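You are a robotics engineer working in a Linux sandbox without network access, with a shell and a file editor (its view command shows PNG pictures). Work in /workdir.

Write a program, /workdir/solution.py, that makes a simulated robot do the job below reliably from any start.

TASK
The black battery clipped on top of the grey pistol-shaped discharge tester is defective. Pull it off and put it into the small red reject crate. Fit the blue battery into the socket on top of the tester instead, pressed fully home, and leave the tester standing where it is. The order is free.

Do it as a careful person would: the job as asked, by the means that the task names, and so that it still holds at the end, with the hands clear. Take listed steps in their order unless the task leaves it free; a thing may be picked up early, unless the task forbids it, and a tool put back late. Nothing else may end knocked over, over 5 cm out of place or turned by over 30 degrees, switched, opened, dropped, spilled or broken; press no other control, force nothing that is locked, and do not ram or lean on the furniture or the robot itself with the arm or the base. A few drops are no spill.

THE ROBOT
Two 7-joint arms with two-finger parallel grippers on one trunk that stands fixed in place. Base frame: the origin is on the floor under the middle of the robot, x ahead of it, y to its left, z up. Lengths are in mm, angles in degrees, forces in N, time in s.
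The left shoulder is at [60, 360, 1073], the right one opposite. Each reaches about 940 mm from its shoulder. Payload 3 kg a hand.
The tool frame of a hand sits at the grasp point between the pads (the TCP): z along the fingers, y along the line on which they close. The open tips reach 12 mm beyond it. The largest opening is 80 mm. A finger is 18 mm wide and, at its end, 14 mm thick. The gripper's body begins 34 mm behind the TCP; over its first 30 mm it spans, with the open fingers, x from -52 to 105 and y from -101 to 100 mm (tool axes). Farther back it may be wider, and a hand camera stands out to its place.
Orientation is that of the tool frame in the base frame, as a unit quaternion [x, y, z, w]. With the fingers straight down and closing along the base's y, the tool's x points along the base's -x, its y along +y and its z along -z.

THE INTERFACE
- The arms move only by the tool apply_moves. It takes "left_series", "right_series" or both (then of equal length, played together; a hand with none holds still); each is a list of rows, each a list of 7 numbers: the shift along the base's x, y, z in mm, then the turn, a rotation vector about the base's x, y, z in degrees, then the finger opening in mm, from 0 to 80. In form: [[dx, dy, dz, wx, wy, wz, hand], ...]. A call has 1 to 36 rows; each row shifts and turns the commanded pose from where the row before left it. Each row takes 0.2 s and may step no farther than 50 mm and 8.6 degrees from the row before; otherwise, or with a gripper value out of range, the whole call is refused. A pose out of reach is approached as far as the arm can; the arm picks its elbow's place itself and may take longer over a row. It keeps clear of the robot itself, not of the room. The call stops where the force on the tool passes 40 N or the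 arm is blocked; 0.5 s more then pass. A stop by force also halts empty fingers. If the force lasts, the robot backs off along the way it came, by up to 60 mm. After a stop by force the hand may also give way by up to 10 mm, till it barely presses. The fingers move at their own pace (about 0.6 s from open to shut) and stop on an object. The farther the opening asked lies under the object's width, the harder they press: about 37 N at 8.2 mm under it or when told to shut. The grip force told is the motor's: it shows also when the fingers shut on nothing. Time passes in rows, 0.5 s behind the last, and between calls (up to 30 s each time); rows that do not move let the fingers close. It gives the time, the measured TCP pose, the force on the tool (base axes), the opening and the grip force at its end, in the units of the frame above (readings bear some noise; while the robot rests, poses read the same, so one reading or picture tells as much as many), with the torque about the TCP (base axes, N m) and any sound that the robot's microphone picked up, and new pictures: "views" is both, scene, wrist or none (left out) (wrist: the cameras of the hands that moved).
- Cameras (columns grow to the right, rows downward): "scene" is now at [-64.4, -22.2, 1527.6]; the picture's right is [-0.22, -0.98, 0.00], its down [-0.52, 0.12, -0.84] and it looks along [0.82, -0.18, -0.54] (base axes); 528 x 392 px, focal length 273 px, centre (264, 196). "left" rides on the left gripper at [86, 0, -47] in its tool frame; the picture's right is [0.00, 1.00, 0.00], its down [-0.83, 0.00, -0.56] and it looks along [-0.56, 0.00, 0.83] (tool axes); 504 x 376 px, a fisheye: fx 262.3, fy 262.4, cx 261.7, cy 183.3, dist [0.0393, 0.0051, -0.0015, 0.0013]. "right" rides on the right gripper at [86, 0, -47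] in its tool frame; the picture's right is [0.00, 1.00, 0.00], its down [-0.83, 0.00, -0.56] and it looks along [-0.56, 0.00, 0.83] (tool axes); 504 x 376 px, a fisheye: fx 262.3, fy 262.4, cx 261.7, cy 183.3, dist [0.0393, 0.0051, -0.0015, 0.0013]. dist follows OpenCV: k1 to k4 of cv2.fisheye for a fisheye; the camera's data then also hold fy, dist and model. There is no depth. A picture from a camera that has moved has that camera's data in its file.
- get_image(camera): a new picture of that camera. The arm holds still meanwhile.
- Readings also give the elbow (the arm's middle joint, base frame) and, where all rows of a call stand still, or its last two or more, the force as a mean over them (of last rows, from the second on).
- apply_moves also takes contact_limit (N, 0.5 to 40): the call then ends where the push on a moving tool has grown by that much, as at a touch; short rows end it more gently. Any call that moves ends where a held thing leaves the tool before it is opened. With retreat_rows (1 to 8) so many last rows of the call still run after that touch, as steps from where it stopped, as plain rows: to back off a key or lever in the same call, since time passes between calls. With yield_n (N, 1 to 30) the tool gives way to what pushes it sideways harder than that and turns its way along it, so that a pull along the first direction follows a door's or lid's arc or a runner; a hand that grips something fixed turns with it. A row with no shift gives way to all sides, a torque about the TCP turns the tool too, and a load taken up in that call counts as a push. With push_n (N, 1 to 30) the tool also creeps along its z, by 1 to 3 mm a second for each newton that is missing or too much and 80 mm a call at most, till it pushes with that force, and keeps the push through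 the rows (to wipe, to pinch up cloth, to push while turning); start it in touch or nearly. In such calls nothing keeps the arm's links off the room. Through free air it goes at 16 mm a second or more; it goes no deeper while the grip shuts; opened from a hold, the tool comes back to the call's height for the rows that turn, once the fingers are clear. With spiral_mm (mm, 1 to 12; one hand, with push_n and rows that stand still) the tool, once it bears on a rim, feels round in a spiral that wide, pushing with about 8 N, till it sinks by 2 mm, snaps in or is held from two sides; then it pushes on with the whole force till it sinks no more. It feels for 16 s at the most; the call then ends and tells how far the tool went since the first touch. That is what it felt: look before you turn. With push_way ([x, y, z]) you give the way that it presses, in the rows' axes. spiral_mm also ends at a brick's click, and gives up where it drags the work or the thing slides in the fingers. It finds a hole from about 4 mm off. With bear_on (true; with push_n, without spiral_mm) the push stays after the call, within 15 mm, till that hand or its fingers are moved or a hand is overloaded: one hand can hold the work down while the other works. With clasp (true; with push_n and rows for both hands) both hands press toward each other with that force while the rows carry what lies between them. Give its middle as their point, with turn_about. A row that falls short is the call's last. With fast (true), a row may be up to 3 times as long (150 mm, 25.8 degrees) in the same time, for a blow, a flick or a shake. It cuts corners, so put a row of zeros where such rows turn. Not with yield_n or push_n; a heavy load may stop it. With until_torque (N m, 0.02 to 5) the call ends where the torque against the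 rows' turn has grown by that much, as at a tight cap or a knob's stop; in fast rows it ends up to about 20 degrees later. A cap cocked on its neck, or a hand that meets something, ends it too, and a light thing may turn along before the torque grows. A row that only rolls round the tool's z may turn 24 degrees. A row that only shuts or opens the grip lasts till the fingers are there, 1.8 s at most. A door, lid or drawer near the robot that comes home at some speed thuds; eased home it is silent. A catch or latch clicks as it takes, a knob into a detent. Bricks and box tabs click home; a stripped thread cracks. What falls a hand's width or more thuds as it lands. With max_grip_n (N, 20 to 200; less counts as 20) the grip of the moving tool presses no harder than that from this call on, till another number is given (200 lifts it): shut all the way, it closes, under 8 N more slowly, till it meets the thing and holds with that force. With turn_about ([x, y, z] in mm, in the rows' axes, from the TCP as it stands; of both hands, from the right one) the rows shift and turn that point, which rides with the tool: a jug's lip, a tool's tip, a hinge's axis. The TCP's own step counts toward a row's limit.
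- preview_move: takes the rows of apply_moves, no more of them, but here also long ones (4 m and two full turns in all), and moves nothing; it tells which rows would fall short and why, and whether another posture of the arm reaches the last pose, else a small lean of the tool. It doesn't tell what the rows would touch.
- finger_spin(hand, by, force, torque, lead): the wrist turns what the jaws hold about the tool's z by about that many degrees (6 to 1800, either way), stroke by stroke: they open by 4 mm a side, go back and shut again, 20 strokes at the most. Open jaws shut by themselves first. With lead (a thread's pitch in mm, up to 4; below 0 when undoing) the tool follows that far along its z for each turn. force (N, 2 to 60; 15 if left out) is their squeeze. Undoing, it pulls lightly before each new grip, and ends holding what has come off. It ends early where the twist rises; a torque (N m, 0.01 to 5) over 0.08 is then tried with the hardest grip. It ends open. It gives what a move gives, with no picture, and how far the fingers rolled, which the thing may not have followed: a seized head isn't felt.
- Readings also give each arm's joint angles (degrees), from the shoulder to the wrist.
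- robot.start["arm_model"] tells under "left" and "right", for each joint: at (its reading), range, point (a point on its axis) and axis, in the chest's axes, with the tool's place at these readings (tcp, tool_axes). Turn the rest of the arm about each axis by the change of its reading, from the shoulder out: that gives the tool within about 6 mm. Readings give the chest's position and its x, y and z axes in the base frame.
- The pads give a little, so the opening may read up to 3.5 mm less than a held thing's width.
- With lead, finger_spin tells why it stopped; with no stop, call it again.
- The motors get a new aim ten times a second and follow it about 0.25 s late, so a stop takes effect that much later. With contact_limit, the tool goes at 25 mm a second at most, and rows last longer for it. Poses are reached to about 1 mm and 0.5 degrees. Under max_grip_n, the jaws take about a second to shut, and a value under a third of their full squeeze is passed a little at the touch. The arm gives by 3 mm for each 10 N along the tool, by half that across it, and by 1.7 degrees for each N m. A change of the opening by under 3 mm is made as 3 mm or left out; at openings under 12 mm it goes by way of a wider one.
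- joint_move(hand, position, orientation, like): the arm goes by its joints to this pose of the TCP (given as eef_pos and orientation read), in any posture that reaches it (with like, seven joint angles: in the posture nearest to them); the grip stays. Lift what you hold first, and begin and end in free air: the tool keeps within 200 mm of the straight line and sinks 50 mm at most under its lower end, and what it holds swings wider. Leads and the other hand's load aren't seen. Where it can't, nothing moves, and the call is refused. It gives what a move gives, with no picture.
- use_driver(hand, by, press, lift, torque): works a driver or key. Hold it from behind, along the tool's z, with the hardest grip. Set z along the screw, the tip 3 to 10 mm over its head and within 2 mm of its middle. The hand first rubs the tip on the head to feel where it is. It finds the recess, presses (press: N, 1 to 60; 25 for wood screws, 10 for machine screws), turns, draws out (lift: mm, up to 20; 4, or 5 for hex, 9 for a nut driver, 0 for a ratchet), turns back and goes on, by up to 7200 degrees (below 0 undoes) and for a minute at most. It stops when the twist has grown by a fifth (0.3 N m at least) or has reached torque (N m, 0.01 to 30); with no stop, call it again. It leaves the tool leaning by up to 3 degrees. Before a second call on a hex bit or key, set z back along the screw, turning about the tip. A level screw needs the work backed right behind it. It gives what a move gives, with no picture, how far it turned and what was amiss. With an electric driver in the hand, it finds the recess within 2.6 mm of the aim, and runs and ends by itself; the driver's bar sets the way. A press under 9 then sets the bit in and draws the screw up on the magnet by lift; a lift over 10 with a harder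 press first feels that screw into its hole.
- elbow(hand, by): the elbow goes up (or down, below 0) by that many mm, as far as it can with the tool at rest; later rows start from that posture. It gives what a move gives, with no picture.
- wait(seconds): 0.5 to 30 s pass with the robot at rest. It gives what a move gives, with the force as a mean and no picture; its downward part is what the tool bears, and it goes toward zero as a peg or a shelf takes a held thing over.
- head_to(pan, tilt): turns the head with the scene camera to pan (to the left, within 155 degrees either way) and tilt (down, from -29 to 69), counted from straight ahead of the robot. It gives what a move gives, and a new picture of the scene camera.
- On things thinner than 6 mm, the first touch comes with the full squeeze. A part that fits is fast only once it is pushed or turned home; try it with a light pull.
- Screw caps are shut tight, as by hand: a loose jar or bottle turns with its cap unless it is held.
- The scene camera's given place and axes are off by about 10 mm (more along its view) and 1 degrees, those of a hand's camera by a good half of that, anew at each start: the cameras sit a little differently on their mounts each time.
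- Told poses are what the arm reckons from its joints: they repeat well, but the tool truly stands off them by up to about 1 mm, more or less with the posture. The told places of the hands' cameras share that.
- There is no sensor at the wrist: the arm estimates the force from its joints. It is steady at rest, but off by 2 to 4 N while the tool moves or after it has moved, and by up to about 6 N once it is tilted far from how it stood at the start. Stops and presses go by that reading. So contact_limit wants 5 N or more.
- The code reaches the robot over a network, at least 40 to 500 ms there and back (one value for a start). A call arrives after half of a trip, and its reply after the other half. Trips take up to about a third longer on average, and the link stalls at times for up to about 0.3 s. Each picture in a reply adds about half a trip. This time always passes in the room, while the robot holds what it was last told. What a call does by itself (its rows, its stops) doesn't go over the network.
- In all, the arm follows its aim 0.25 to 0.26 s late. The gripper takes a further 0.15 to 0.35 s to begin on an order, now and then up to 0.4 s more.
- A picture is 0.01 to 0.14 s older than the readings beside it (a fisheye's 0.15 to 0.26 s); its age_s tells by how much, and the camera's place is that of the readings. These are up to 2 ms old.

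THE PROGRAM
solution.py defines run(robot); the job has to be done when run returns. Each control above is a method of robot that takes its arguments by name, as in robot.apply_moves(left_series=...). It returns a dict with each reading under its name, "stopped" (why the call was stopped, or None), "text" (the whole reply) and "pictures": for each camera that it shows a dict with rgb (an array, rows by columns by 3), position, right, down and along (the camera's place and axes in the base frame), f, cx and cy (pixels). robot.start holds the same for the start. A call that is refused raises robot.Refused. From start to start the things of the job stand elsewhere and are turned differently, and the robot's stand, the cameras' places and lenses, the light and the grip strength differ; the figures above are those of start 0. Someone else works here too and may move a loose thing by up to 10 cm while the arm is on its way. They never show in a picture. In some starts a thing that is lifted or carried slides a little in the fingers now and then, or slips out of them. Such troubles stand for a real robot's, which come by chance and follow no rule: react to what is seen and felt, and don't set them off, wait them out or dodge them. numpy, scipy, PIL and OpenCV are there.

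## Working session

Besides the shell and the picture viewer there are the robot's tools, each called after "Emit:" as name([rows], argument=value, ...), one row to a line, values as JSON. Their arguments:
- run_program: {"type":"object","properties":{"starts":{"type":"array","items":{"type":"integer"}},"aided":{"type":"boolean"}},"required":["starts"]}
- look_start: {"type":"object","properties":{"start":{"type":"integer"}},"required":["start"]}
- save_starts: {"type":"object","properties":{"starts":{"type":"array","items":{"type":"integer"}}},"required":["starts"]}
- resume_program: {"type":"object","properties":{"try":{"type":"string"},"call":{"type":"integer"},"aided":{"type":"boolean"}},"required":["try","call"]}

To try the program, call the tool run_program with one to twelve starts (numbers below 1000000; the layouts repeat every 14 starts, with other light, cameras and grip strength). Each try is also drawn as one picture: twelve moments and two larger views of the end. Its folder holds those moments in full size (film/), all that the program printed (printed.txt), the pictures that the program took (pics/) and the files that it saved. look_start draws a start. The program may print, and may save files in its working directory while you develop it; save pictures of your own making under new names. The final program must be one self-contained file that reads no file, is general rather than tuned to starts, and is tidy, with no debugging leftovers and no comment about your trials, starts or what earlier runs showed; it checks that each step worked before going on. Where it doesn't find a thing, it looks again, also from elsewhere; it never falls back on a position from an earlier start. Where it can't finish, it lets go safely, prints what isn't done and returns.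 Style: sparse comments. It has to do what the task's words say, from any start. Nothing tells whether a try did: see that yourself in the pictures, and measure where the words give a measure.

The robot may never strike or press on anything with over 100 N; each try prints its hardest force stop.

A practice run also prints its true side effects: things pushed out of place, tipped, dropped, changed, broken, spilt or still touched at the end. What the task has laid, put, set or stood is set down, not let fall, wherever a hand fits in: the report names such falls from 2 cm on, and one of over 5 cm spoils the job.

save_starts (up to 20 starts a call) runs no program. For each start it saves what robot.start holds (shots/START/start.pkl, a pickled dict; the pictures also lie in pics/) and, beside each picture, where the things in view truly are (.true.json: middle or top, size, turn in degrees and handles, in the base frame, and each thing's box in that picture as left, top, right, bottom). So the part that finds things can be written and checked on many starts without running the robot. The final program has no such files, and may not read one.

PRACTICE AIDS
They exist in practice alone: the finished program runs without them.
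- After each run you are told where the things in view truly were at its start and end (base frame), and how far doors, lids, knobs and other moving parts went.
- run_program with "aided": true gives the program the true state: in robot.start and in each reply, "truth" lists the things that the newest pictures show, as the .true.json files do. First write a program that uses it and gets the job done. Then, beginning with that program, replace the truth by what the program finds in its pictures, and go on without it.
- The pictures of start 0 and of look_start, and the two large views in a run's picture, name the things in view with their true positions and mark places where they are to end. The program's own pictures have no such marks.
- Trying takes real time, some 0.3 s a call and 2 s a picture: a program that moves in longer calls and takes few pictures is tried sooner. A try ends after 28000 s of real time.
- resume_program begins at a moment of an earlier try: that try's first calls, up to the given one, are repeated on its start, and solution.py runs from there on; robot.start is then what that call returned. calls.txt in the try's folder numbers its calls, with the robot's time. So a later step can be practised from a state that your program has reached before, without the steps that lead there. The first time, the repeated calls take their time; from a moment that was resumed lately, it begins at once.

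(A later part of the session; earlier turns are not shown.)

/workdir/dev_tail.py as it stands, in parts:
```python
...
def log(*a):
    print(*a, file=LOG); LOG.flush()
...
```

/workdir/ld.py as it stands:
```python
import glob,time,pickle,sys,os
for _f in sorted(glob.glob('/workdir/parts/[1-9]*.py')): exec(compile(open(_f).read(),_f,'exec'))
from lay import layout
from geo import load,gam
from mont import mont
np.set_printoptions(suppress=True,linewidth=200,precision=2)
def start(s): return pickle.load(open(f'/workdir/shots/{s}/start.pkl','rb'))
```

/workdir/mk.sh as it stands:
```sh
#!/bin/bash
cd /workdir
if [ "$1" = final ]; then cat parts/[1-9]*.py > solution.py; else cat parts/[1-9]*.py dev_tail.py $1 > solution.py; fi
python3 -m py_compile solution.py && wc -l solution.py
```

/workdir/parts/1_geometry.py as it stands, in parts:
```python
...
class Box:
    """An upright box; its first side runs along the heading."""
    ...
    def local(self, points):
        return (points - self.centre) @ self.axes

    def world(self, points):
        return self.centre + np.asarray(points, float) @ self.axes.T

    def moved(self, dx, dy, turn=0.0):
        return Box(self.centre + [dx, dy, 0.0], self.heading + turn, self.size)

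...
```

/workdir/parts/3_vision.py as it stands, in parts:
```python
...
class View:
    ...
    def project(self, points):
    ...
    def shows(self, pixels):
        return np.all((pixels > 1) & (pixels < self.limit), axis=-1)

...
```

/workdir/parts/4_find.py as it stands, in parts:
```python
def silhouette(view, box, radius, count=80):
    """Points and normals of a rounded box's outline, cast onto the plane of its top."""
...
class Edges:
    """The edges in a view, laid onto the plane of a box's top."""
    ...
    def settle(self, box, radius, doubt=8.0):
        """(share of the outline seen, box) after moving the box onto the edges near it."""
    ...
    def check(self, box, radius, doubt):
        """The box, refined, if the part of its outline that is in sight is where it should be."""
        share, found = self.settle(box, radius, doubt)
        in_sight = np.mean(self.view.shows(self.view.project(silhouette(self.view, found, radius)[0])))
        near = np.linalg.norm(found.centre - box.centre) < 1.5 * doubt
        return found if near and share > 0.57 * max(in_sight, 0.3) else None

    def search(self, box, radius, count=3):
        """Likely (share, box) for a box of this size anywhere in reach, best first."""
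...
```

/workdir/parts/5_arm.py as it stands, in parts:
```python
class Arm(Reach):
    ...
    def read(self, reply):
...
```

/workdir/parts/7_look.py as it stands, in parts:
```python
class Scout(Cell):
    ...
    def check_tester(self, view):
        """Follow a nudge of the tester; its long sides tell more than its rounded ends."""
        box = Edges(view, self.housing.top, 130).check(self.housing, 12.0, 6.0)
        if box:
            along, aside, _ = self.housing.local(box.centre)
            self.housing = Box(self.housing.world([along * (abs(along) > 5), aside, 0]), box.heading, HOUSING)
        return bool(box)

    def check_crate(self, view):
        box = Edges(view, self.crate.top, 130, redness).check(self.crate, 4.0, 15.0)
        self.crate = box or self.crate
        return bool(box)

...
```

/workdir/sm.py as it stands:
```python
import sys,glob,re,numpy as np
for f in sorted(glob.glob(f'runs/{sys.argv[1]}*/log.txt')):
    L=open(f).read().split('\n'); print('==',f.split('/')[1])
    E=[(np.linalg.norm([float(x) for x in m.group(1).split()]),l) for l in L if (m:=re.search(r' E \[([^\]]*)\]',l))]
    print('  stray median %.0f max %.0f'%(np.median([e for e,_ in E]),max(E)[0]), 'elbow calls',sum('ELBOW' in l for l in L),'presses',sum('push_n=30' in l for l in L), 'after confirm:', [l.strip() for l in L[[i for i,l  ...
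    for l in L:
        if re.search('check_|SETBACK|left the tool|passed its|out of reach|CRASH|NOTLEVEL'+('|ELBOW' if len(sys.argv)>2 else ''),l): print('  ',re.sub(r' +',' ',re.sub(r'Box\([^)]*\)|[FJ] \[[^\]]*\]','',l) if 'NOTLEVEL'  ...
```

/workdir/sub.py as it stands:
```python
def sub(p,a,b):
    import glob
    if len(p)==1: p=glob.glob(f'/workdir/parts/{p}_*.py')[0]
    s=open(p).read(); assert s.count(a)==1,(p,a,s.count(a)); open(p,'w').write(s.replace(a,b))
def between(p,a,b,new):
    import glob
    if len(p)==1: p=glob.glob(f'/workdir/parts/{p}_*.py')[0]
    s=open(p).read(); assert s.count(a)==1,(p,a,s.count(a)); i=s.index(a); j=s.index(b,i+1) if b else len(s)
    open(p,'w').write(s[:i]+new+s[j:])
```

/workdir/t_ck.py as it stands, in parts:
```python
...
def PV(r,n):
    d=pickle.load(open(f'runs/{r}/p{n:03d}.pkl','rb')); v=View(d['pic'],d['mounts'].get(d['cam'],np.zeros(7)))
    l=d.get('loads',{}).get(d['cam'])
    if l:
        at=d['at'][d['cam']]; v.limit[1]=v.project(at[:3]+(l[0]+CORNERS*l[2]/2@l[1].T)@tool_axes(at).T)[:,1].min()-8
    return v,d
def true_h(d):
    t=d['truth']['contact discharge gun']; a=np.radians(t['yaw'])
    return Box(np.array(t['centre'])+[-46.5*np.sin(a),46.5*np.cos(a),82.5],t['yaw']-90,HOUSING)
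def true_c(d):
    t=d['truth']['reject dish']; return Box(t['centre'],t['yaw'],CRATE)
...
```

```bash
cd /workdir && cat > t_ck6.py <<'E'
from t_ck import *
def items(key):
    out=[]
    for f in sorted(glob.glob('runs/0[12]*/log.txt')):
        L=open(f).read().split('\n'); r=f.split('/')[1]
        if int(r[:3])<15 or r.startswith('018'): continue
        for i,l in enumerate(L):
            if key in l:
                j=max(k for k in range(i) if 'image' in L[k])
                out.append((r,int(L[j].split('#')[1].split()[0])))
    return out
if __name__=='__main__':
  rng=np.random.default_rng(0)
  its=items('check_tester')+[x for x in items('see_tester') if x[1]>30]
  for r,n in its:
    v,d=PV(r,n)
    if 'contact discharge gun' not in d['truth']: continue
    b=true_h(d); o=[]; far=[]
    vis=np.mean(v.shows(v.project(silhouette(v,b,12.)[0])))
    for k in range(4):
        g=b.moved(*rng.normal(size=2)*2.5,rng.normal()*.5); s,c=Edges(v,g.top,130).settle(g,12.,6.)
        o.append('%.2f(%.0f,%.1f)'%(s/vis,*b.local(c.centre)[:2]))
    for k in range(25):
        a=rng.uniform(0,6.3); g=b.moved(*(rng.uniform(20,100)*np.array([np.cos(a),np.sin(a)])),rng.normal()*3); s,c=Edges(v,g.top,130).settle(g,12.,6.)
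        vi=np.mean(v.shows(v.project(silhouette(v,c,12.)[0])))
        if np.linalg.norm(c.centre-b.centre)>10: far.append((round(s/max(vi,.3),2),*b.local(c.centre)[:2].round()))
    print(f'{r:13}',n,f"vis {vis:.2f} tilt {d['at'][d['cam']][4]:4.0f} z {d['at'][d['cam']][2]:.0f}",*o,'| far',*['%.2f(%.0f,%.0f)'%x for x in sorted(far)[-2:]])
E
python3 t_ck6.py
```

```text
015_start1    126 vis 1.00 tilt   15 z 1236 0.78(1,-0.4) 0.78(0,-0.3) 0.77(0,-0.4) 0.76(0,-0.4) | far 0.56(35,0) 0.58(-14,-1)
015_start10   73 vis 0.90 tilt   33 z 1216 0.76(0,0.2) 0.75(0,0.2) 0.75(0,0.2) 0.78(0,0.2) | far 0.55(24,0) 0.55(24,0)
015_start6    128 vis 1.00 tilt  -19 z 1226 0.81(3,0.7) 0.84(3,0.7) 0.86(3,0.6) 0.86(3,0.6) | far 0.54(39,1) 0.54(40,1)
015_start7    108 vis 1.00 tilt   15 z 1237 0.77(1,-0.1) 0.76(1,-0.1) 0.75(1,-0.1) 0.76(1,-0.1) | far 0.56(41,0) 0.59(-11,-0)
016_start0    82 vis 0.90 tilt   25 z 1227 0.85(2,0.8) 0.85(2,0.8) 0.86(2,0.9) 0.85(2,0.8) | far 0.53(27,1) 0.61(15,1)
016_start11   70 vis 0.86 tilt   30 z 1220 0.88(0,-0.3) 0.88(0,-0.3) 0.88(0,-0.3) 0.88(0,-0.4) | far 0.57(-35,0) 0.59(-16,-0)
016_start12   76 vis 0.97 tilt   20 z 1233 0.79(-3,0.4) 0.79(-3,0.4) 0.83(-2,0.4) 0.78(-3,0.4) | far 0.57(-16,0) 0.60(11,0)
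016_start2    83 vis 1.00 tilt  -30 z 1210 0.96(-1,0.1) 0.96(-1,0.1) 0.96(-1,0.1) 0.96(-1,0.1) | far 0.42(-21,-2) 0.64(-20,-0)
016_start3    83 vis 1.00 tilt   15 z 1236 0.81(1,0.7) 0.80(1,0.7) 0.80(1,0.7) 0.81(1,0.6) | far 0.52(10,0) 0.56(12,0)
016_start4    87 vis 1.00 tilt    9 z 1238 0.87(2,-0.8) 0.89(2,-0.8) 0.89(2,-0.7) 0.89(2,-0.8) | far 0.50(43,-1) 0.58(-11,-1)
016_start5    79 vis 0.89 tilt   25 z 1227 0.81(-3,1.0) 0.80(-3,0.9) 0.80(-3,1.0) 0.80(-3,0.9) | far 0.52(-25,2) 0.52(-25,2)
016_start8    154 vis 1.00 tilt   20 z 1232 0.76(-1,-1.5) 0.78(-1,-1.4) 0.78(-1,-1.3) 0.76(-1,-1.5) | far 0.55(-18,-2) 0.57(-42,-1)
016_start9    88 vis 1.00 tilt   14 z 1237 0.74(3,-0.6) 0.74(3,-0.6) 0.74(3,-0.6) 0.74(3,-0.6) | far 0.52(37,-1) 0.57(-11,-0)
017_start0    154 vis 0.95 tilt   20 z 1232 0.84(3,2.1) 0.84(3,2.1) 0.85(3,2.1) 0.84(3,2.1) | far 0.46(21,4) 0.63(11,2)
017_start13   170 vis 1.00 tilt   -0 z 1241 0.87(1,1.2) 0.86(0,1.2) 0.86(0,1.2) 0.86(0,1.2) | far 0.53(-21,2) 0.53(-20,2)
019_start100  88 vis 1.00 tilt   30 z 1172 0.50(-2,0.7) 0.50(-2,0.7) 0.50(-2,0.7) 0.51(-2,0.8) | far 0.35(22,14) 0.43(-51,9)
019_start100  99 vis 0.56 tilt   30 z 1121 0.74(-1,0.6) 0.74(0,0.6) 0.73(0,0.7) 0.74(0,0.6) | far 0.54(-32,0) 0.72(-19,1)
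019_start100  105 vis 0.55 tilt   30 z 1121 0.79(-0,0.4) 0.79(-0,0.4) 0.80(-1,0.5) 0.80(-0,0.4) | far 0.69(11,1) 0.70(13,1)
019_start100  225 vis 0.36 tilt  -30 z 1119 0.77(1,0.8) 0.75(1,0.7) 0.77(1,0.8) 0.77(1,0.4) | far 0.28(65,-22) 0.38(74,-51)
019_start104  117 vis 0.39 tilt  -20 z 1121 0.97(-1,-0.5) 0.97(-1,-0.3) 0.96(-1,-0.2) 0.96(-1,-0.1) | far 0.39(-37,-0) 0.54(33,92)
019_start109  80 vis 0.89 tilt   30 z 1119 0.86(-0,-0.2) 0.85(-0,-0.2) 0.87(-0,-0.2) 0.86(-1,-0.2) | far 0.67(44,0) 0.73(14,-0)
019_start99   133 vis 0.39 tilt  -20 z 1121 0.97(1,0.9) 0.96(1,1.2) 0.97(1,1.2) 0.96(1,1.0) | far 0.48(43,1) 0.60(-10,0)
022_start108  83 vis 0.86 tilt   33 z 1122 0.52(-2,-0.4) 0.57(-2,-0.4) 0.53(-2,-0.4) 0.58(-2,-0.5) | far 0.54(-42,1) 0.56(-48,1)
022_start111  88 vis 0.51 tilt    0 z 1127 0.72(-6,0.1) 0.72(-6,0.1) 0.71(-6,0.1) 0.72(-6,0.0) | far 0.63(-26,-0) 0.66(-28,-0)
022_start112  85 vis 0.74 tilt   25 z 1123 0.75(14,-0.2) 0.74(14,-0.2) 0.77(13,-0.3) 0.73(14,-0.2) | far 0.79(15,-0) 0.79(16,-0)
022_start113  98 vis 0.42 tilt   26 z 1126 0.75(3,-0.0) 0.74(3,0.1) 0.76(3,-0.0) 0.77(3,0.3) | far 0.74(63,-0) 0.75(63,-0)
022_start114  53 vis 1.00 tilt  -30 z 1152 0.86(1,-0.2) 0.87(1,-0.3) 0.85(1,-0.3) 0.87(1,-0.3) | far 0.47(-36,-0) 0.53(55,-0)
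022_start114  156 vis 0.41 tilt  -30 z 1123 0.96(2,-0.1) 0.96(2,-0.0) 0.96(2,0.1) 0.95(2,-0.0) | far 0.41(12,-85) 0.41(68,-56)
022_start116  51 vis 1.00 tilt   25 z 1201 0.59(-4,1.1) 0.56(-4,1.0) 0.56(-4,1.1) 0.57(-4,0.7) | far 0.47(-98,1) 0.55(-42,1)
022_start116  110 vis 0.53 tilt   10 z 1125 0.75(1,-0.0) 0.75(1,0.0) 0.74(1,-0.1) 0.78(1,0.0) | far 0.66(-30,1) 0.68(-36,1)
019_start100  102 vis 0.85 tilt   30 z 1232 0.79(-1,-0.7) 0.78(-1,-0.7) 0.80(-1,-0.7) 0.78(-1,-0.7) | far 0.37(40,-10) 0.52(-26,-1)
019_start100  108 vis 0.85 tilt   30 z 1232 0.80(-1,-0.8) 0.81(-1,-0.8) 0.80(-1,-0.9) 0.80(-1,-0.9) | far 0.53(18,-1) 0.54(19,-1)
019_start100  126 vis 1.00 tilt   -0 z 1175 0.24(2,5.7) 0.24(2,5.6) 0.24(2,5.7) 0.23(2,5.6) | far 0.19(23,-52) 0.24(-12,-21)
019_start100  130 vis 0.45 tilt  -35 z 1145 0.62(-3,2.2) 0.51(-1,5.3) 0.68(-0,4.3) 0.63(-3,2.3) | far 0.49(7,63) 0.50(3,39)
019_start100  133 vis 0.00 tilt   -0 z 1175 nan(-0,-3.0) nan(-1,-6.0) nan(-2,-0.8) nan(-0,2.9) | far 0.00(60,16) 0.00(89,21)
019_start100  147 vis 0.72 tilt  -18 z 1164 0.77(-1,1.1) 0.78(-1,1.1) 0.78(-1,1.1) 0.78(-1,1.1) | far 0.38(-38,1) 0.52(23,1)
019_start100  153 vis 1.00 tilt   -0 z 1175 0.28(-6,3.4) 0.31(-6,3.9) 0.30(-6,3.3) 0.32(-6,3.4) | far 0.12(33,-14) 0.47(-21,7)
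019_start100  164 vis 0.68 tilt  -18 z 1163 0.74(-1,0.6) 0.76(-1,0.5) 0.76(-1,0.5) 0.76(-1,0.5) | far 0.37(18,88) 0.43(51,1)
019_start100  167 vis 1.00 tilt   -0 z 1175 0.35(23,4.1) 0.35(24,4.6) 0.35(23,4.2) 0.36(23,4.5) | far 0.26(20,4) 0.36(20,5)
019_start100  171 vis 0.10 tilt  -18 z 1164 0.00(-1,-4.9) 0.00(-2,0.5) 0.00(1,-3.0) 0.00(3,3.6) | far 0.22(-63,-82) 0.31(-89,-53)
019_start100  186 vis 0.80 tilt  -18 z 1165 0.81(-1,0.7) 0.81(-1,0.7) 0.79(-1,0.6) 0.79(-2,0.7) | far 0.50(26,1) 0.51(37,1)
022_start108  86 vis 0.80 tilt   33 z 1228 0.91(4,-1.0) 0.91(4,-1.0) 0.91(4,-1.0) 0.91(4,-1.0) | far 0.63(-18,-1) 0.64(-21,-1)
022_start112  89 vis 1.00 tilt   25 z 1240 0.80(4,0.6) 0.80(4,0.6) 0.80(4,0.6) 0.80(4,0.6) | far 0.51(35,1) 0.53(-37,0)/workdir/t_ck6.py:22: RuntimeWarning: invalid value encountered in scalar divide
  o.append('%.2f(%.0f,%.1f)'%(s/vis,*b.local(c.centre)[:2]))
```

```bash
cd /workdir && cat > t_ck7.py <<'E'
from t_ck6 import *
rng=np.random.default_rng(0)
for r,n in items('check_crate'):
    v,d=PV(r,n)
    if 'reject dish' not in d['truth']: continue
    b=true_c(d); o=[]; far=[]
    vis=np.mean(v.shows(v.project(silhouette(v,b,4.)[0])))
    for k in range(5):
        g=b.moved(*rng.normal(size=2)*6,rng.normal()*.7); s,c=Edges(v,g.top,130,redness).settle(g,4.,15.)
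        vi=np.mean(v.shows(v.project(silhouette(v,c,4.)[0])))
        o.append('%.2f(%.0f,%.1f)'%(s/max(vi,.3),*b.local(c.centre)[:2]))
    for k in range(30):
        a=rng.uniform(0,6.3); g=b.moved(*(rng.uniform(20,100)*np.array([np.cos(a),np.sin(a)])),rng.normal()*3); s,c=Edges(v,g.top,130,redness).settle(g,4.,15.)
        vi=np.mean(v.shows(v.project(silhouette(v,c,4.)[0])))
        if np.linalg.norm(c.centre-b.centre)>10 and np.linalg.norm(c.centre-g.centre)<22: far.append((round(s/max(vi,.3),2),*b.local(c.centre)[:2].round()))
    c0=d['boxes']['crate'] if 'boxes' in d else None
    print(f'{r:13}',n,c0 and b.local(c0[0])[:2].round(),f"vis {vis:.2f} tilt {d['at'][d['cam']][4]:4.0f} z {d['at'][d['cam']][2]:.0f}",*o,'| far',*['%.2f(%.0f,%.0f)'%x for x in sorted(far)[-2:]])
E
python3 t_ck7.py; grep -h see_crate runs/02*/log.txt runs/019*/log.txt | cut -c1-120
```

```text
019_start100  47 [-5.  2.] vis 0.47 tilt   25 z 900 0.71(-12,-0.1) 0.69(-13,-0.1) 0.71(-12,-0.2) 0.72(-12,-0.1) 0.99(-2,-0.2) | far 0.89(29,-0) 0.89(35,-0)
019_start104  84 [-3. -4.] vis 0.50 tilt   10 z 899 0.73(-3,0.1) 0.73(-3,0.0) 0.72(-3,0.1) 0.74(-3,-0.0) 0.73(-3,-0.0) | far 0.37(-39,102) 0.64(-34,0)
019_start109  45 [2. 5.] vis 1.00 tilt   29 z 898 0.73(0,0.2) 0.73(0,0.2) 0.73(0,0.2) 0.55(10,-0.3) 0.71(1,0.2) | far 0.59(15,0) 0.60(15,0)
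019_start99   46 [-2. -7.] vis 0.45 tilt    0 z 899 0.92(3,-0.0) 0.96(3,0.2) 0.95(3,0.3) 0.96(3,0.0) 0.96(3,0.2) | far 0.34(17,-0) 0.47(-68,-0)
022_start108  51 [-3.  5.] vis 1.00 tilt   32 z 900 0.90(0,-0.3) 0.90(0,-0.3) 0.89(0,-0.3) 0.88(0,-0.3) 0.90(0,-0.3) | far 0.56(29,-1) 0.57(22,-1)
022_start111  48 [1. 4.] vis 0.55 tilt   20 z 900 0.72(10,-0.1) 0.72(10,-0.0) 0.72(10,-0.0) 0.72(10,-0.1) 0.72(10,-0.0) | far 0.31(89,-1) 0.64(-17,0)
022_start112  48 [-7.  5.] vis 0.51 tilt   20 z 899 0.50(-14,-0.9) 0.54(-14,-1.1) 0.52(-14,-0.9) 0.52(-14,-0.8) 0.53(-14,-0.8) | far 0.57(-14,-1) 0.63(19,-0)
022_start113  42 [1. 3.] vis 0.44 tilt   -0 z 901 0.83(1,0.5) 0.84(1,0.4) 0.83(1,0.4) 0.84(1,0.4) 0.83(2,0.5) | far 0.54(-36,-0) 0.54(-34,-0)
022_start114  123 [ 1. -6.] vis 0.46 tilt   -0 z 901 0.76(1,0.9) 0.79(1,0.9) 0.77(1,0.9) 0.79(1,0.9) 0.79(1,0.8) | far 0.53(59,0) 0.54(63,-0)
022_start116  67 [ 1. -2.] vis 0.54 tilt   25 z 899 0.69(12,0.6) 0.66(12,0.7) 0.68(12,0.7) 0.68(12,0.6) 0.68(12,0.6) | far 0.67(13,1) 0.69(13,1)
 see_crate True Box([599.4 378.8 815. ] -45.5) ERR [ 3.3 -5.5  0. ] -0.5 0.5s
see_crate True Box([602.  385.1 815. ] -45.5) ERR [0.6 0.8 0. ] -0.5 0.5s
 see_crate True Box([673.1 442.9 815. ] -72.0) ERR [-1.1 -3.7  0. ] -0.0 0.5s
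see_crate True Box([676.7 444.2 815. ] -72.2) ERR [-0.   0.7  0. ] -0.2 0.5s
 see_crate True Box([848.1 261.4 815. ] 11.2) ERR [-7.1  4.9  0. ] 0.2 0.5s
 see_crate True Box([860.1 258.5 815. ] 11.3) ERR [ 4.1 -0.3  0. ] 0.3 0.5s
see_crate True Box([857.9 258.2 815. ] 11.4) ERR [ 2.9 -0.3  0. ] 0.4 0.5s
 see_crate True Box([585.7 165.4 815. ] 41.8) ERR [1.3 3.4 0. ] 0.8 0.5s
see_crate True Box([586.7 162.1 815. ] 42.5) ERR [-0.8 -0.4  0. ] 0.5 0.5s
 see_crate True Box([593.6 239.7 815. ] -38.9) ERR [-1.6  6.1  0. ] -0.9 0.5s
see_crate True Box([589.4 233.1 815. ] -38.7) ERR [-0.5 -0.4  0. ] -0.7 0.5s
 see_crate True Box([630.6 256.8 815. ] -55.6) ERR [-1.1  1.5  0. ] 0.4 0.5s
see_crate True Box([630.1 253.9 815. ] -55.5) ERR [ 0.2 -0.   0. ] 0.5 0.5s
 see_crate True Box([593.1 229.4 815. ] -37.5) ERR [ 4.5 -2.4  0. ] 0.5 0.5s
see_crate True Box([590.9 234.2 815. ] -38.4) ERR [-0.8  0.8  0. ] 0.6 0.5s
 see_crate True Box([693.4 199.9 815. ] -52.1) ERR [-3.3 -4.5  0. ] -0.1 0.5s
see_crate True Box([699.6 199.9 815. ] -52.3) ERR [0.4 0.5 0. ] -0.3 0.5s
 see_crate False None 0.5s
 see_crate False None 0.5s
 see_crate False None 0.5s
 see_crate False None 0.5s
 see_crate False None 0.5s
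 see_crate False None 0.6s
 see_crate False None 0.5s
 see_crate False None 0.6s
 see_crate False None 0.5s
 see_crate False None 0.5s
 see_crate False None 0.5s
 see_crate False None 0.5s
 see_crate False None 0.5s
 see_crate False None 0.5s
 see_crate False None 0.5s
 see_crate False None 0.5s
 see_crate False None 0.5s
 see_crate False None 0.5s
 see_crate False None 0.5s
 see_crate False None 0.5s
 see_crate False None 0.5s
 see_crate False None 0.5s
 see_crate False None 0.5s
 see_crate False None 0.5s
 see_crate False None 0.5s
 see_crate False None 0.6s
 see_crate False None 0.5s
 see_crate False None 0.4s
 see_crate False None 0.5s
 see_crate False None 0.5s
 see_crate False None 0.5s
 see_crate False None 0.5s
 see_crate False None 0.5s
 see_crate False None 0.5s
 see_crate False None 0.6s
 see_crate False None 0.6s
 see_crate False None 0.6s
 see_crate False None 0.5s
 see_crate False None 0.6s
 see_crate False None 0.5s
 see_crate False None 0.5s
 see_crate False None 0.5s
 see_crate False None 0.5s
 see_crate False None 0.5s
 see_crate False None 0.5s
 see_crate False None 0.5s
 see_crate False None 0.5s
 see_crate False None 0.5s
 see_crate False None 0.5s
 see_crate False None 0.5s
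 see_crate False None 0.5s
 see_crate False None 0.5s
 see_crate False None 0.6s
 see_crate False None 0.5s
 see_crate False None 0.6s
 see_crate False None 0.5s
 see_crate False None 0.5s
 see_crate False None 0.5s
 see_crate False None 0.6s
 see_crate False None 0.5s
 see_crate False None 0.5s
 see_crate False None 0.5s
 see_crate False None 0.5s
 see_crate False None 0.6s
 see_crate False None 0.5s
 see_crate True Box([662.1 200.6 815. ] 19.7) ERR [-1.7 -5.1  0. ] 0.7 0.5s
see_crate True Box([659.7 205.  815. ] 18.5) ERR [-2.5 -0.2  0. ] -0.5 0.6s
 see_crate False None 0.5s
 see_crate False None 0.5s
 see_crate False None 0.5s
 see_crate False None 0.5s
 see_crate False None 0.5s
 see_crate False None 0.5s
 see_crate False None 0.6s
 see_crate False None 0.5s
 see_crate False None 0.5s
 see_crate False None 0.5s
 see_crate False None 0.5s
 see_crate True Box([671.9 447.6 815. ] -71.6) ERR [-5.9 -3.4  0. ] 0.4 0.6s
 see_crate True Box([590.  155.5 815. ] 40.6) ERR [-1.9 -6.8  0. ] -0.4 0.5s
see_crate True Box([587.5 162.  815. ] 41.3) ERR [ 0.4 -0.3  0. ] -0.7 0.5s
```

```bash
cd /workdir && python3 - <<'E'
from sub import *
between('4','    def check(self, box, radius, doubt):','    def search(','''    def check(self, box, radius, doubt):
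        """The box, lined up with its long sides if they are about where they should be; its ends tell too little."""
        share, found = self.settle(box, radius, doubt)
        in_sight = np.mean(self.view.shows(self.view.project(silhouette(self.view, found, radius)[0])))
        along, aside, _ = found.local(box.centre)
        if abs(along) > 20 or abs(aside) > 1.5 * doubt or share < 0.5 * max(in_sight, 0.3):
            return None
        return Box(found.world([along, 0, 0]), found.heading, box.size)

''')
between('7','    def check_tester(self, view):','    def check_crate(','''    def check_tester(self, view):
        box = Edges(view, self.housing.top, 130).check(self.housing, 12.0, 7.0)
        self.housing = box or self.housing
        return bool(box)

''')
E
./mk.sh; grep -n -B3 -A25 "^ *pry" runs/019_start109/log.txt | cut -c1-170 | head -60
```

```text
1532 solution.py
61-      #24 t43.7 r n13 [ 877.8  -68.3 1073.1] F [-0.4 -0.3  0.4] g 60.0 contact_limit=10 
62-      #25 t44.6 r n1 [ 877.9  -68.4 1073.1] F [-0.8  0.4  0.3] g 60.0 
63-      #26 t45.4 r n1 [ 877.7  -68.7 1075.1] F [-0.5 -1.9  0.8] g 60.0 
64:  pry right black
65-      #27 t49.0 r n17 [ 877.7  -68.9 1064.9] F [-1.3 -1.5  1.7] g 60.0 contact_limit=7 stopped in row 14 (right hand): the force on the tool changed by as mu
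66-      #28 t50.8 r n1 [ 877.3  -68.5 1064.9] F [-0.4  0.2  0.6] g 50.0 
67-      #29 t51.8 r n2 [ 877.5  -68.6 1065. ] F [-3.6 -0.8 -0.1] g 50.0 
68-      #30 t52.9 r n2 [ 878.5  -69.5 1065.2] F [-1.  -1.9  1.1] g 50.0 
69-      #31 t54.0 r n2 [ 878.7  -69.3 1065.3] F [ 0.3 -2.5  0.5] g 50.0 
70-      #32 t55.1 r n2 [ 878.2  -68.  1066.4] F [ 1.1 -2.2  1.8] g 50.0 
71-      #33 t56.1 r n2 [ 879.   -69.  1066.4] F [ 2.9 -1.9  3.3] g 50.0 
72-      #34 t57.2 r n2 [ 876.8  -66.5 1068.5] F [-1.1  2.5  5.2] g 50.0  heard: pop
73-      #35 t58.2 r n1 [ 876.7  -67.  1067.2] F [-2.   2.8  3.7] g 50.0 
74-      #36 t60.3 r n1 [ 875.3  -65.  1066.4] F [-1.   0.7  1.5] g 58.1 
75-      #37 t61.4 r n2 [ 876.7  -68.  1074.3] F [-1.3  2.1  0.1] g 58.2 
76-      #38 t63.1 r n1 [ 876.4  -67.5 1074.3] F [-0.8  1.3  1. ] g 50.9 
77-      #39 t64.4 r n3 [ 876.8  -67.8 1081.1] F [-0.7  0.1 -0.7] g 50.9 
78-reject right
79-      #40 t65.9 r n4 [ 869.   -73.8 1106.7] F [-0.8 -0.5 -2.4] g 50.9 
80- park left
81- plan_path ([ 765.  -15. 1107.   38.   30.    0.] [646.  89. 920.  20.  30.   0.] [642. 193. 899.  20.  30.   0.]) 0.8s
82-      #41 t68.4 r n5 [ 765.1  -14.2 1106.1] F [ 0.7 -0.2 -1.4] g 50.9 
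83-      #42 t71.1 r n10 [645.8  88.6 920. ] F [ 0.4 -0.4 -1. ] g 50.9 
84-      #43 t72.8 r n5 [640.8 193.6 898. ] F [ 0.2 -0.9 -0.9] g 50.9 
85-      #44 t73.7 r n1 [640.8 193.4 898.2] F [ 0.1 -1.  -0.9] g 50.9 
86-      #45 image right
87- check_crate True Box([662.1 205.9 815. ] 18.7) ERR [ 0.1 -0.1  0. ] -0.3 0.0s
88- park left
89- plan_path ([651. 202. 883.  19.  30.   0.]) 0.0s
```

Emit:
run_program(starts=[200,201,202,203,204,205,206,207,208,209,210,211], aided=true)

```text
start 200: the program ran to its end; ended at 169 s after 110 calls; force stops 0; side effects: none; picture: runs/023_start200/film.png
truly, at the start (base frame, mm): contact discharge gun middle [676.0, -307.0, 925.0], turned 50.0 degrees; battery pack middle [640.0, -277.0, 1063.0], turned 50.0 degrees; reject dish middle [630.0, 255.0, 815.0], turned 124.0 degrees; battery pack middle [684.0, -17.0, 813.0], turned -115.0 degrees; discharge gun power switch middle [558.0, -236.0, 981.0], turned to -0.0 degrees (shut 0.0, open 48.0); discharge gun voltage dial middle [582.0, -211.0, 986.0], turned to 0.0 degrees (shut 0.0, open 180.0)
truly, at the end (base frame, mm): contact discharge gun middle [676.0, -306.0, 925.0], turned 50.0 degrees; battery pack middle [631.0, 254.0, 817.0], turned 34.0 degrees; reject dish middle [630.0, 255.0, 815.0], turned 125.0 degrees; battery pack middle [640.0, -276.0, 1063.0], turned -130.0 degrees; discharge gun power switch middle [559.0, -235.0, 981.0], turned to -0.0 degrees (shut 0.0, open 48.0); discharge gun voltage dial middle [583.0, -209.0, 986.0], turned to 0.0 degrees (shut 0.0, open 180.0)
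truly, parts that move: discharge gun power switch turns from 0 (shut) to 48 (open) degrees: -0 at the start, -0 to -0 on the way, -0 at the end; discharge gun voltage dial turns from 0 (shut) to 180 (open) degrees: 0 at the start, 0 to 0 on the way, 0 at the end; contact discharge gun trigger slides from 0 (shut) to 6 (open) mm: -0 at the start, -0 to -0 on the way, -0 at the end
END True True

start 201: the program ran to its end; ended at 180 s after 102 calls; force stops 0; side effects: none; picture: runs/023_start201/film.png
truly, at the start (base frame, mm): contact discharge gun middle [667.0, -172.0, 925.0], turned -157.0 degrees; battery pack middle [686.0, -215.0, 1063.0], turned -157.0 degrees; reject dish middle [544.0, 348.0, 815.0], turned 164.0 degrees; battery pack middle [842.0, 231.0, 813.0], turned 83.0 degrees; discharge gun voltage dial middle [708.0, -300.0, 986.0], turned to 0.0 degrees (shut 0.0, open 180.0)
truly, at the end (base frame, mm): contact discharge gun middle [670.0, -173.0, 925.0], turned -157.0 degrees; battery pack middle [547.0, 348.0, 817.0], turned -106.0 degrees; reject dish middle [545.0, 349.0, 815.0], turned 164.0 degrees; battery pack middle [688.0, -215.0, 1063.0], turned 23.0 degrees
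truly, parts that move: discharge gun voltage dial turns from 0 (shut) to 180 (open) degrees: 0 at the start, 0 to 0 on the way, 0 at the end
END True True

start 202: the program ran to its end; ended at 218 s after 140 calls; force stops 0; side effects: none; picture: runs/023_start202/film.png
truly, at the start (base frame, mm): contact discharge gun middle [787.0, -157.0, 925.0], turned -109.0 degrees; battery pack middle [831.0, -172.0, 1063.0], turned -109.0 degrees; reject dish middle [699.0, 200.0, 815.0], turned -52.0 degrees; battery pack middle [649.0, 58.0, 813.0], turned -145.0 degrees
truly, at the end (base frame, mm): contact discharge gun middle [789.0, -147.0, 925.0], turned -109.0 degrees; battery pack middle [695.0, 203.0, 817.0], turned -143.0 degrees; reject dish middle [698.0, 200.0, 815.0], turned -53.0 degrees; battery pack middle [833.0, -162.0, 1063.0], turned -109.0 degrees
truly, parts that move: discharge gun voltage dial turns from 0 (shut) to 180 (open) degrees: 0 at the start, 0 to 0 on the way, 0 at the end; discharge gun power switch turns from 0 (shut) to 48 (open) degrees: -0 at the start, -0 to -0 on the way, -0 at the end; contact discharge gun trigger slides from 0 (shut) to 6 (open) mm: -0 at the start, -0 to -0 on the way, -0 at the end
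END True True

start 203: the program ran to its end; ended at 159 s after 102 calls; force stops 0; side effects: none; picture: runs/023_start203/film.png
truly, at the start (base frame, mm): contact discharge gun middle [695.0, 47.0, 925.0], turned -104.0 degrees; battery pack middle [740.0, 36.0, 1063.0], turned -104.0 degrees; reject dish middle [831.0, 351.0, 815.0], turned 166.0 degrees; battery pack middle [579.0, -122.0, 813.0], turned -175.0 degrees
truly, at the end (base frame, mm): contact discharge gun middle [694.0, 47.0, 925.0], turned -104.0 degrees; battery pack middle [830.0, 352.0, 817.0], turned -103.0 degrees; reject dish middle [832.0, 351.0, 815.0], turned 166.0 degrees; battery pack middle [739.0, 36.0, 1063.0], turned -104.0 degrees
truly, parts that move: discharge gun voltage dial turns from 0 (shut) to 180 (open) degrees: 0 at the start, 0 to 0 on the way, 0 at the end; discharge gun power switch turns from 0 (shut) to 48 (open) degrees: -0 at the start, -0 to -0 on the way, -0 at the end; contact discharge gun trigger slides from 0 (shut) to 6 (open) mm: -0 at the start, -0 to -0 on the way, -0 at the end
END True True

start 204: the program ran to its end; ended at 214 s after 134 calls; force stops 0; side effects: none; picture: runs/023_start204/film.png
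truly, at the start (base frame, mm): contact discharge gun middle [797.0, -142.0, 925.0], turned -85.0 degrees; battery pack middle [843.0, -138.0, 1063.0], turned -85.0 degrees; reject dish middle [591.0, 421.0, 815.0], turned 30.0 degrees; battery pack middle [551.0, 147.0, 813.0], turned 103.0 degrees
truly, at the end (base frame, mm): contact discharge gun middle [798.0, -140.0, 925.0], turned -86.0 degrees; battery pack middle [585.0, 417.0, 817.0], turned -60.0 degrees; reject dish middle [591.0, 421.0, 815.0], turned 30.0 degrees; battery pack middle [844.0, -136.0, 1063.0], turned 95.0 degrees
truly, parts that move: discharge gun voltage dial turns from 0 (shut) to 180 (open) degrees: 0 at the start, 0 to 0 on the way, 0 at the end; contact discharge gun trigger slides from 0 (shut) to 6 (open) mm: -0 at the start, -0 to -0 on the way, -0 at the end; discharge gun power switch turns from 0 (shut) to 48 (open) degrees: -0 at the start, -0 to -0 on the way, -0 at the end
END True True

start 205: the program ran to its end; ended at 158 s after 101 calls; force stops 0; side effects: none; picture: runs/023_start205/film.png
truly, at the start (base frame, mm): contact discharge gun middle [706.0, -179.0, 925.0], turned 53.0 degrees; battery pack middle [669.0, -151.0, 1063.0], turned 53.0 degrees; reject dish middle [626.0, 374.0, 815.0], turned -4.0 degrees; battery pack middle [843.0, 23.0, 813.0], turned -158.0 degrees; discharge gun power switch middle [586.0, -114.0, 981.0], turned to -0.0 degrees (shut 0.0, open 48.0); discharge gun voltage dial middle [609.0, -87.0, 986.0], turned to 0.0 degrees (shut 0.0, open 180.0)
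truly, at the end (base frame, mm): contact discharge gun middle [705.0, -179.0, 925.0], turned 53.0 degrees; battery pack middle [627.0, 374.0, 817.0], turned 86.0 degrees; reject dish middle [626.0, 374.0, 815.0], turned -4.0 degrees; battery pack middle [668.0, -151.0, 1063.0], turned -128.0 degrees
truly, parts that move: discharge gun power switch turns from 0 (shut) to 48 (open) degrees: -0 at the start, -0 to -0 on the way, -0 at the end; discharge gun voltage dial turns from 0 (shut) to 180 (open) degrees: 0 at the start, 0 to 0 on the way, 0 at the end; contact discharge gun trigger slides from 0 (shut) to 6 (open) mm: -0 at the start, -0 to -0 on the way, -0 at the end
END True True

start 206: the program ran to its end; ended at 184 s after 113 calls; force stops 0; side effects: none; picture: runs/023_start206/film.png
truly, at the start (base frame, mm): contact discharge gun middle [868.0, -101.0, 925.0], turned 37.0 degrees; battery pack middle [840.0, -64.0, 1063.0], turned 37.0 degrees; reject dish middle [601.0, 385.0, 815.0], turned 135.0 degrees; battery pack middle [694.0, 185.0, 813.0], turned 160.0 degrees
truly, at the end (base frame, mm): contact discharge gun middle [868.0, -100.0, 925.0], turned 37.0 degrees; battery pack middle [599.0, 387.0, 817.0], turned 45.0 degrees; reject dish middle [601.0, 385.0, 815.0], turned 135.0 degrees; battery pack middle [840.0, -63.0, 1063.0], turned -142.0 degrees
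truly, parts that move: discharge gun power switch turns from 0 (shut) to 48 (open) degrees: -0 at the start, -0 to -0 on the way, -0 at the end; discharge gun voltage dial turns from 0 (shut) to 180 (open) degrees: 0 at the start, 0 to 0 on the way, 0 at the end
END True True

start 207: the program ran to its end; ended at 140 s after 93 calls; force stops 0; side effects: none; picture: runs/023_start207/film.png
truly, at the start (base frame, mm): contact discharge gun middle [924.0, -33.0, 925.0], turned 128.0 degrees; battery pack middle [887.0, -61.0, 1063.0], turned 128.0 degrees; reject dish middle [662.0, 206.0, 815.0], turned -161.0 degrees; battery pack middle [616.0, -64.0, 813.0], turned -86.0 degrees
truly, at the end (base frame, mm): contact discharge gun middle [922.0, -33.0, 925.0], turned 128.0 degrees; battery pack middle [664.0, 207.0, 817.0], turned 109.0 degrees; reject dish middle [662.0, 207.0, 815.0], turned -161.0 degrees; battery pack middle [885.0, -61.0, 1063.0], turned -52.0 degrees
truly, parts that move: discharge gun voltage dial turns from 0 (shut) to 180 (open) degrees: 0 at the start, 0 to 0 on the way, 0 at the end; discharge gun power switch turns from 0 (shut) to 48 (open) degrees: -0 at the start, -0 to -0 on the way, -0 at the end; contact discharge gun trigger slides from 0 (shut) to 6 (open) mm: -0 at the start, -0 to -0 on the way, -0 at the end
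END True True

start 208: the program ran to its end; ended at 190 s after 108 calls; force stops 0; side effects: none; picture: runs/023_start208/film.png
truly, at the start (base frame, mm): contact discharge gun middle [799.0, -176.0, 925.0], turned -20.0 degrees; battery pack middle [815.0, -132.0, 1063.0], turned -20.0 degrees; reject dish middle [615.0, 308.0, 815.0], turned 76.0 degrees; battery pack middle [615.0, -186.0, 813.0], turned 61.0 degrees
truly, at the end (base frame, mm): contact discharge gun middle [799.0, -175.0, 925.0], turned -20.0 degrees; battery pack middle [614.0, 310.0, 817.0], turned -13.0 degrees; reject dish middle [614.0, 308.0, 815.0], turned 76.0 degrees; battery pack middle [815.0, -131.0, 1063.0], turned 162.0 degrees
truly, parts that move: discharge gun power switch turns from 0 (shut) to 48 (open) degrees: -0 at the start, -0 to -0 on the way, -0 at the end; discharge gun voltage dial turns from 0 (shut) to 180 (open) degrees: 0 at the start, 0 to 0 on the way, 0 at the end; contact discharge gun trigger slides from 0 (shut) to 6 (open) mm: -0 at the start, -0 to -0 on the way, -0 at the end
END True True

start 209: the program ran to its end; ended at 207 s after 106 calls; force stops 0; side effects: none; picture: runs/023_start209/film.png
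truly, at the start (base frame, mm): contact discharge gun middle [662.0, -111.0, 925.0], turned -141.0 degrees; battery pack middle [691.0, -147.0, 1063.0], turned -141.0 degrees; reject dish middle [677.0, 443.0, 815.0], turned 108.0 degrees; battery pack middle [506.0, 222.0, 813.0], turned -59.0 degrees; discharge gun voltage dial middle [734.0, -224.0, 986.0], turned to 0.0 degrees (shut 0.0, open 180.0)
truly, at the end (base frame, mm): contact discharge gun middle [664.0, -109.0, 925.0], turned -141.0 degrees; battery pack middle [679.0, 439.0, 817.0], turned -162.0 degrees; reject dish middle [678.0, 443.0, 815.0], turned 108.0 degrees; battery pack middle [693.0, -145.0, 1063.0], turned -141.0 degrees
truly, parts that move: discharge gun voltage dial turns from 0 (shut) to 180 (open) degrees: 0 at the start, 0 to 0 on the way, 0 at the end; discharge gun power switch turns from 0 (shut) to 48 (open) degrees: -0 at the start, -0 to -0 on the way, -0 at the end
END True True

start 210: the program ran to its end; ended at 184 s after 125 calls; force stops 0; side effects: none; picture: runs/023_start210/film.png
truly, at the start (base frame, mm): contact discharge gun middle [686.0, -192.0, 925.0], turned 85.0 degrees; battery pack middle [640.0, -188.0, 1063.0], turned 85.0 degrees; reject dish middle [856.0, 258.0, 815.0], turned 11.0 degrees; battery pack middle [867.0, 66.0, 813.0], turned 26.0 degrees; discharge gun power switch middle [550.0, -202.0, 981.0], turned to -0.0 degrees (shut 0.0, open 48.0); discharge gun voltage dial middle [555.0, -167.0, 986.0], turned to 0.0 degrees (shut 0.0, open 180.0)
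truly, at the end (base frame, mm): contact discharge gun middle [686.0, -189.0, 925.0], turned 86.0 degrees; battery pack middle [859.0, 259.0, 817.0], turned 101.0 degrees; reject dish middle [856.0, 258.0, 815.0], turned 11.0 degrees; battery pack middle [639.0, -186.0, 1063.0], turned 86.0 degrees; discharge gun power switch middle [549.0, -200.0, 981.0], turned to -0.0 degrees (shut 0.0, open 48.0); discharge gun voltage dial middle [554.0, -165.0, 986.0], turned to 0.0 degrees (shut 0.0, open 180.0)
truly, parts that move: discharge gun power switch turns from 0 (shut) to 48 (open) degrees: -0 at the start, -0 to -0 on the way, -0 at the end; discharge gun voltage dial turns from 0 (shut) to 180 (open) degrees: 0 at the start, 0 to 0 on the way, 0 at the end; contact discharge gun trigger slides from 0 (shut) to 6 (open) mm: -0 at the start, -0 to -0 on the way, -0 at the end
Setback: the blue battery slipped out of the fingers.
END True True

start 211: the program ran to its end; ended at 217 s after 117 calls; force stops 0; side effects: none; picture: runs/023_start211/film.png
truly, at the start (base frame, mm): contact discharge gun middle [634.0, -212.0, 925.0], turned -104.0 degrees; battery pack middle [679.0, -223.0, 1063.0], turned -104.0 degrees; reject dish middle [587.0, 162.0, 815.0], turned 41.0 degrees; battery pack middle [834.0, -121.0, 813.0], turned 142.0 degrees
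truly, at the end (base frame, mm): contact discharge gun middle [634.0, -212.0, 925.0], turned -104.0 degrees; battery pack middle [586.0, 161.0, 817.0], turned -49.0 degrees; reject dish middle [587.0, 162.0, 815.0], turned 41.0 degrees; battery pack middle [679.0, -223.0, 1063.0], turned -104.0 degrees
truly, parts that move: contact discharge gun trigger slides from 0 (shut) to 6 (open) mm: -0 at the start, -0 to -0 on the way, -0 at the end; discharge gun voltage dial turns from 0 (shut) to 180 (open) degrees: 0 at the start, 0 to 0 on the way, 0 at the end; discharge gun power switch turns from 0 (shut) to 48 (open) degrees: -0 at the start, -0 to -0 on the way, -0 at the end
END True True
```

```bash
cd /workdir && python3 sm.py 023; grep -B8 -A16 "^ *pry" runs/023_start202/log.txt | sed 's/J \[[^]]*\] E \[[^]]*\]//' | cut -c1-150
```

```text
== 023_start200
  stray median 32 max 178 elbow calls 2 presses 1 after confirm: []
    check_crate True ERR [ 1.1 -0.2 0. ] 0.7 0.0s
    check_tester True ERR [0.2 0.1 0. ] 0.4 0.0s
== 023_start201
  stray median 42 max 145 elbow calls 4 presses 1 after confirm: []
    check_crate True ERR [4.3 0.9 0. ] -0.4 0.0s
    check_tester True ERR [-0.8 -0.7 0. ] -0.2 0.0s
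== 023_start202
  stray median 15 max 157 elbow calls 2 presses 1 after confirm: []
    check_crate True ERR [-2.7 -0.9 0. ] -0.8 0.0s
    check_tester True ERR [-1.9 0.1 0. ] -0.2 0.0s
== 023_start203
  stray median 10 max 67 elbow calls 0 presses 1 after confirm: []
    check_crate True ERR [-1.6 0.8 0. ] 1.1 0.0s
    check_tester True ERR [-0.3 -0.7 0. ] -0.1 0.0s
== 023_start204
  stray median 14 max 129 elbow calls 3 presses 1 after confirm: []
    check_crate True ERR [-7.1 0.2 0. ] 0.3 0.0s
    check_tester True ERR [-1. -0.6 0. ] -0.2 0.0s
== 023_start205
  stray median 35 max 66 elbow calls 0 presses 1 after confirm: []
    check_crate True ERR [-0.3 0.1 0. ] 0.0 0.0s
    check_tester True ERR [-0.9 -0.7 0. ] 0.0 0.0s
== 023_start206
  stray median 17 max 145 elbow calls 3 presses 2 after confirm: []
    check_crate True ERR [-2.7 -1.2 0. ] -0.1 0.0s
    check_tester True ERR [-0.3 -0.4 0. ] 0.4 0.0s
== 023_start207
  stray median 18 max 100 elbow calls 0 presses 1 after confirm: []
    check_crate True ERR [1.2 3.2 0. ] -0.1 0.0s
    check_tester True ERR [1.2 3.5 0. ] -0.3 0.0s
== 023_start208
  stray median 38 max 91 elbow calls 1 presses 1 after confirm: []
    check_crate False ERR [ 3.4 -6.8 0. ] -0.6 0.0s
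    check_tester True ERR [-0.4 -0.8 0. ] 1.0 0.0s
== 023_start209
  stray median 24 max 139 elbow calls 1 presses 1 after confirm: []
    check_crate True ERR [4.4 0.7 0. ] 0.1 0.0s
    check_tester True ERR [-1.1 0.1 0. ] -0.5 0.0s
== 023_start210
  stray median 41 max 231 elbow calls 1 presses 1 after confirm: []
    check_crate True ERR [2.3 0.3 0. ] -0.2 0.0s
    #77 t122.2 l n16 [814.2 58.2 904.9] g 0.0 E [ 4 10 1] stopped in row 3 (left hand): the held thing left the tool; the c
   SETBACK the blue battery slipped out of the fingers ['fit']
    check_tester True ERR [0.1 0.8 0. ] -0.5 0.0s
== 023_start211
  stray median 26 max 128 elbow calls 1 presses 1 after confirm: []
    check_crate True ERR [-0.2 -0.2 0. ] 0.1 0.0s
    check_tester True ERR [-1. -0.9 0. ] 0.3 0.0s
      #25 t44.9 r n1 [ 808.8 -164.6 1131.9] F [ 1.1 -1.8 -0.4] g 80.0  
      #26 image right
      free [-0.1  0.   0.1] 0.7
  see_battery black Box([ 831.5 -172.  1063. ] 160.7) ERR [-0.5 -0.2  0. ] -0.3 tilt 0 0.3s
      #27 t46.5 r n1 [ 808.8 -164.6 1131.8] F [ 1.1 -1.6 -0.2] g 60.2  
      #28 t49.6 r n13 [ 830.7 -172.9 1074.4] F [4.6 0.1 0.8] g 60.2  contact_limit=10 
      #29 t50.4 r n1 [ 830.9 -172.8 1074.3] F [4.6 0.3 0.7] g 60.2  
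      #30 t51.2 r n1 [ 831.7 -171.5 1074.1] F [-0.8 -2.3  0.2] g 60.2  
  pry right black
      #31 t54.1 r n17 [ 831.6 -171.2 1065.2] F [0.8 0.2 2.4] g 60.2  contact_limit=7 stopped in row 12 (right hand): the force on the tool changed by 
      #32 t55.8 r n1 [ 831.5 -172.2 1065.2] F [-2.3  0.1  2. ] g 49.9  
      #33 t56.8 r n2 [ 831.5 -172.1 1065.2] F [ 1.7 -0.3  1.9] g 49.9  
      #34 t57.7 r n2 [ 831.2 -172.1 1065.3] F [-0.9 -0.7  2.7] g 49.9  
      #35 t58.7 r n2 [ 831.2 -172.6 1065.5] F [-1.7 -0.3  1.9] g 49.9  
      #36 t59.7 r n2 [ 830.8 -173.1 1066.1] F [ 0.5 -3.2  1.9] g 49.9  
      #37 t60.6 r n2 [ 831.3 -168.4 1068.2] F [-1.2  1.9  3.5] g 49.9   heard: pop
      #38 t61.4 r n1 [ 831.6 -169.4 1067.8] F [-1.3  1.1  1.5] g 49.9  
      #39 t62.9 r n1 [ 831.3 -170.4 1066.4] F [ 1.7 -0.1  0.9] g 58.2  
      #40 t63.9 r n2 [ 831.7 -172.4 1074.4] F [-0.4  1.7 -2.8] g 58.2  
      #41 t65.5 r n1 [ 831.4 -172.5 1074.1] F [-0.1  2.9 -0.6] g 50.6  
      #42 t66.7 r n3 [ 832.  -172.6 1080.3] F [-0.4  1.5 -4.7] g 50.6  
set_aside right Box([777.5   0.  813. ] 135.0)
      #43 t68.1 r n4 [ 823.9 -169.4 1107.4] F [ 0.8 -2.  -1.1] g 50.6  
 park left
 plan_path ([ 824.  -49. 1108.  -19.   25.    0.] [779.  15. 969. -43.  25.   0.] [767.  10. 864. -45.  25.   0.]) 0.7s
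```

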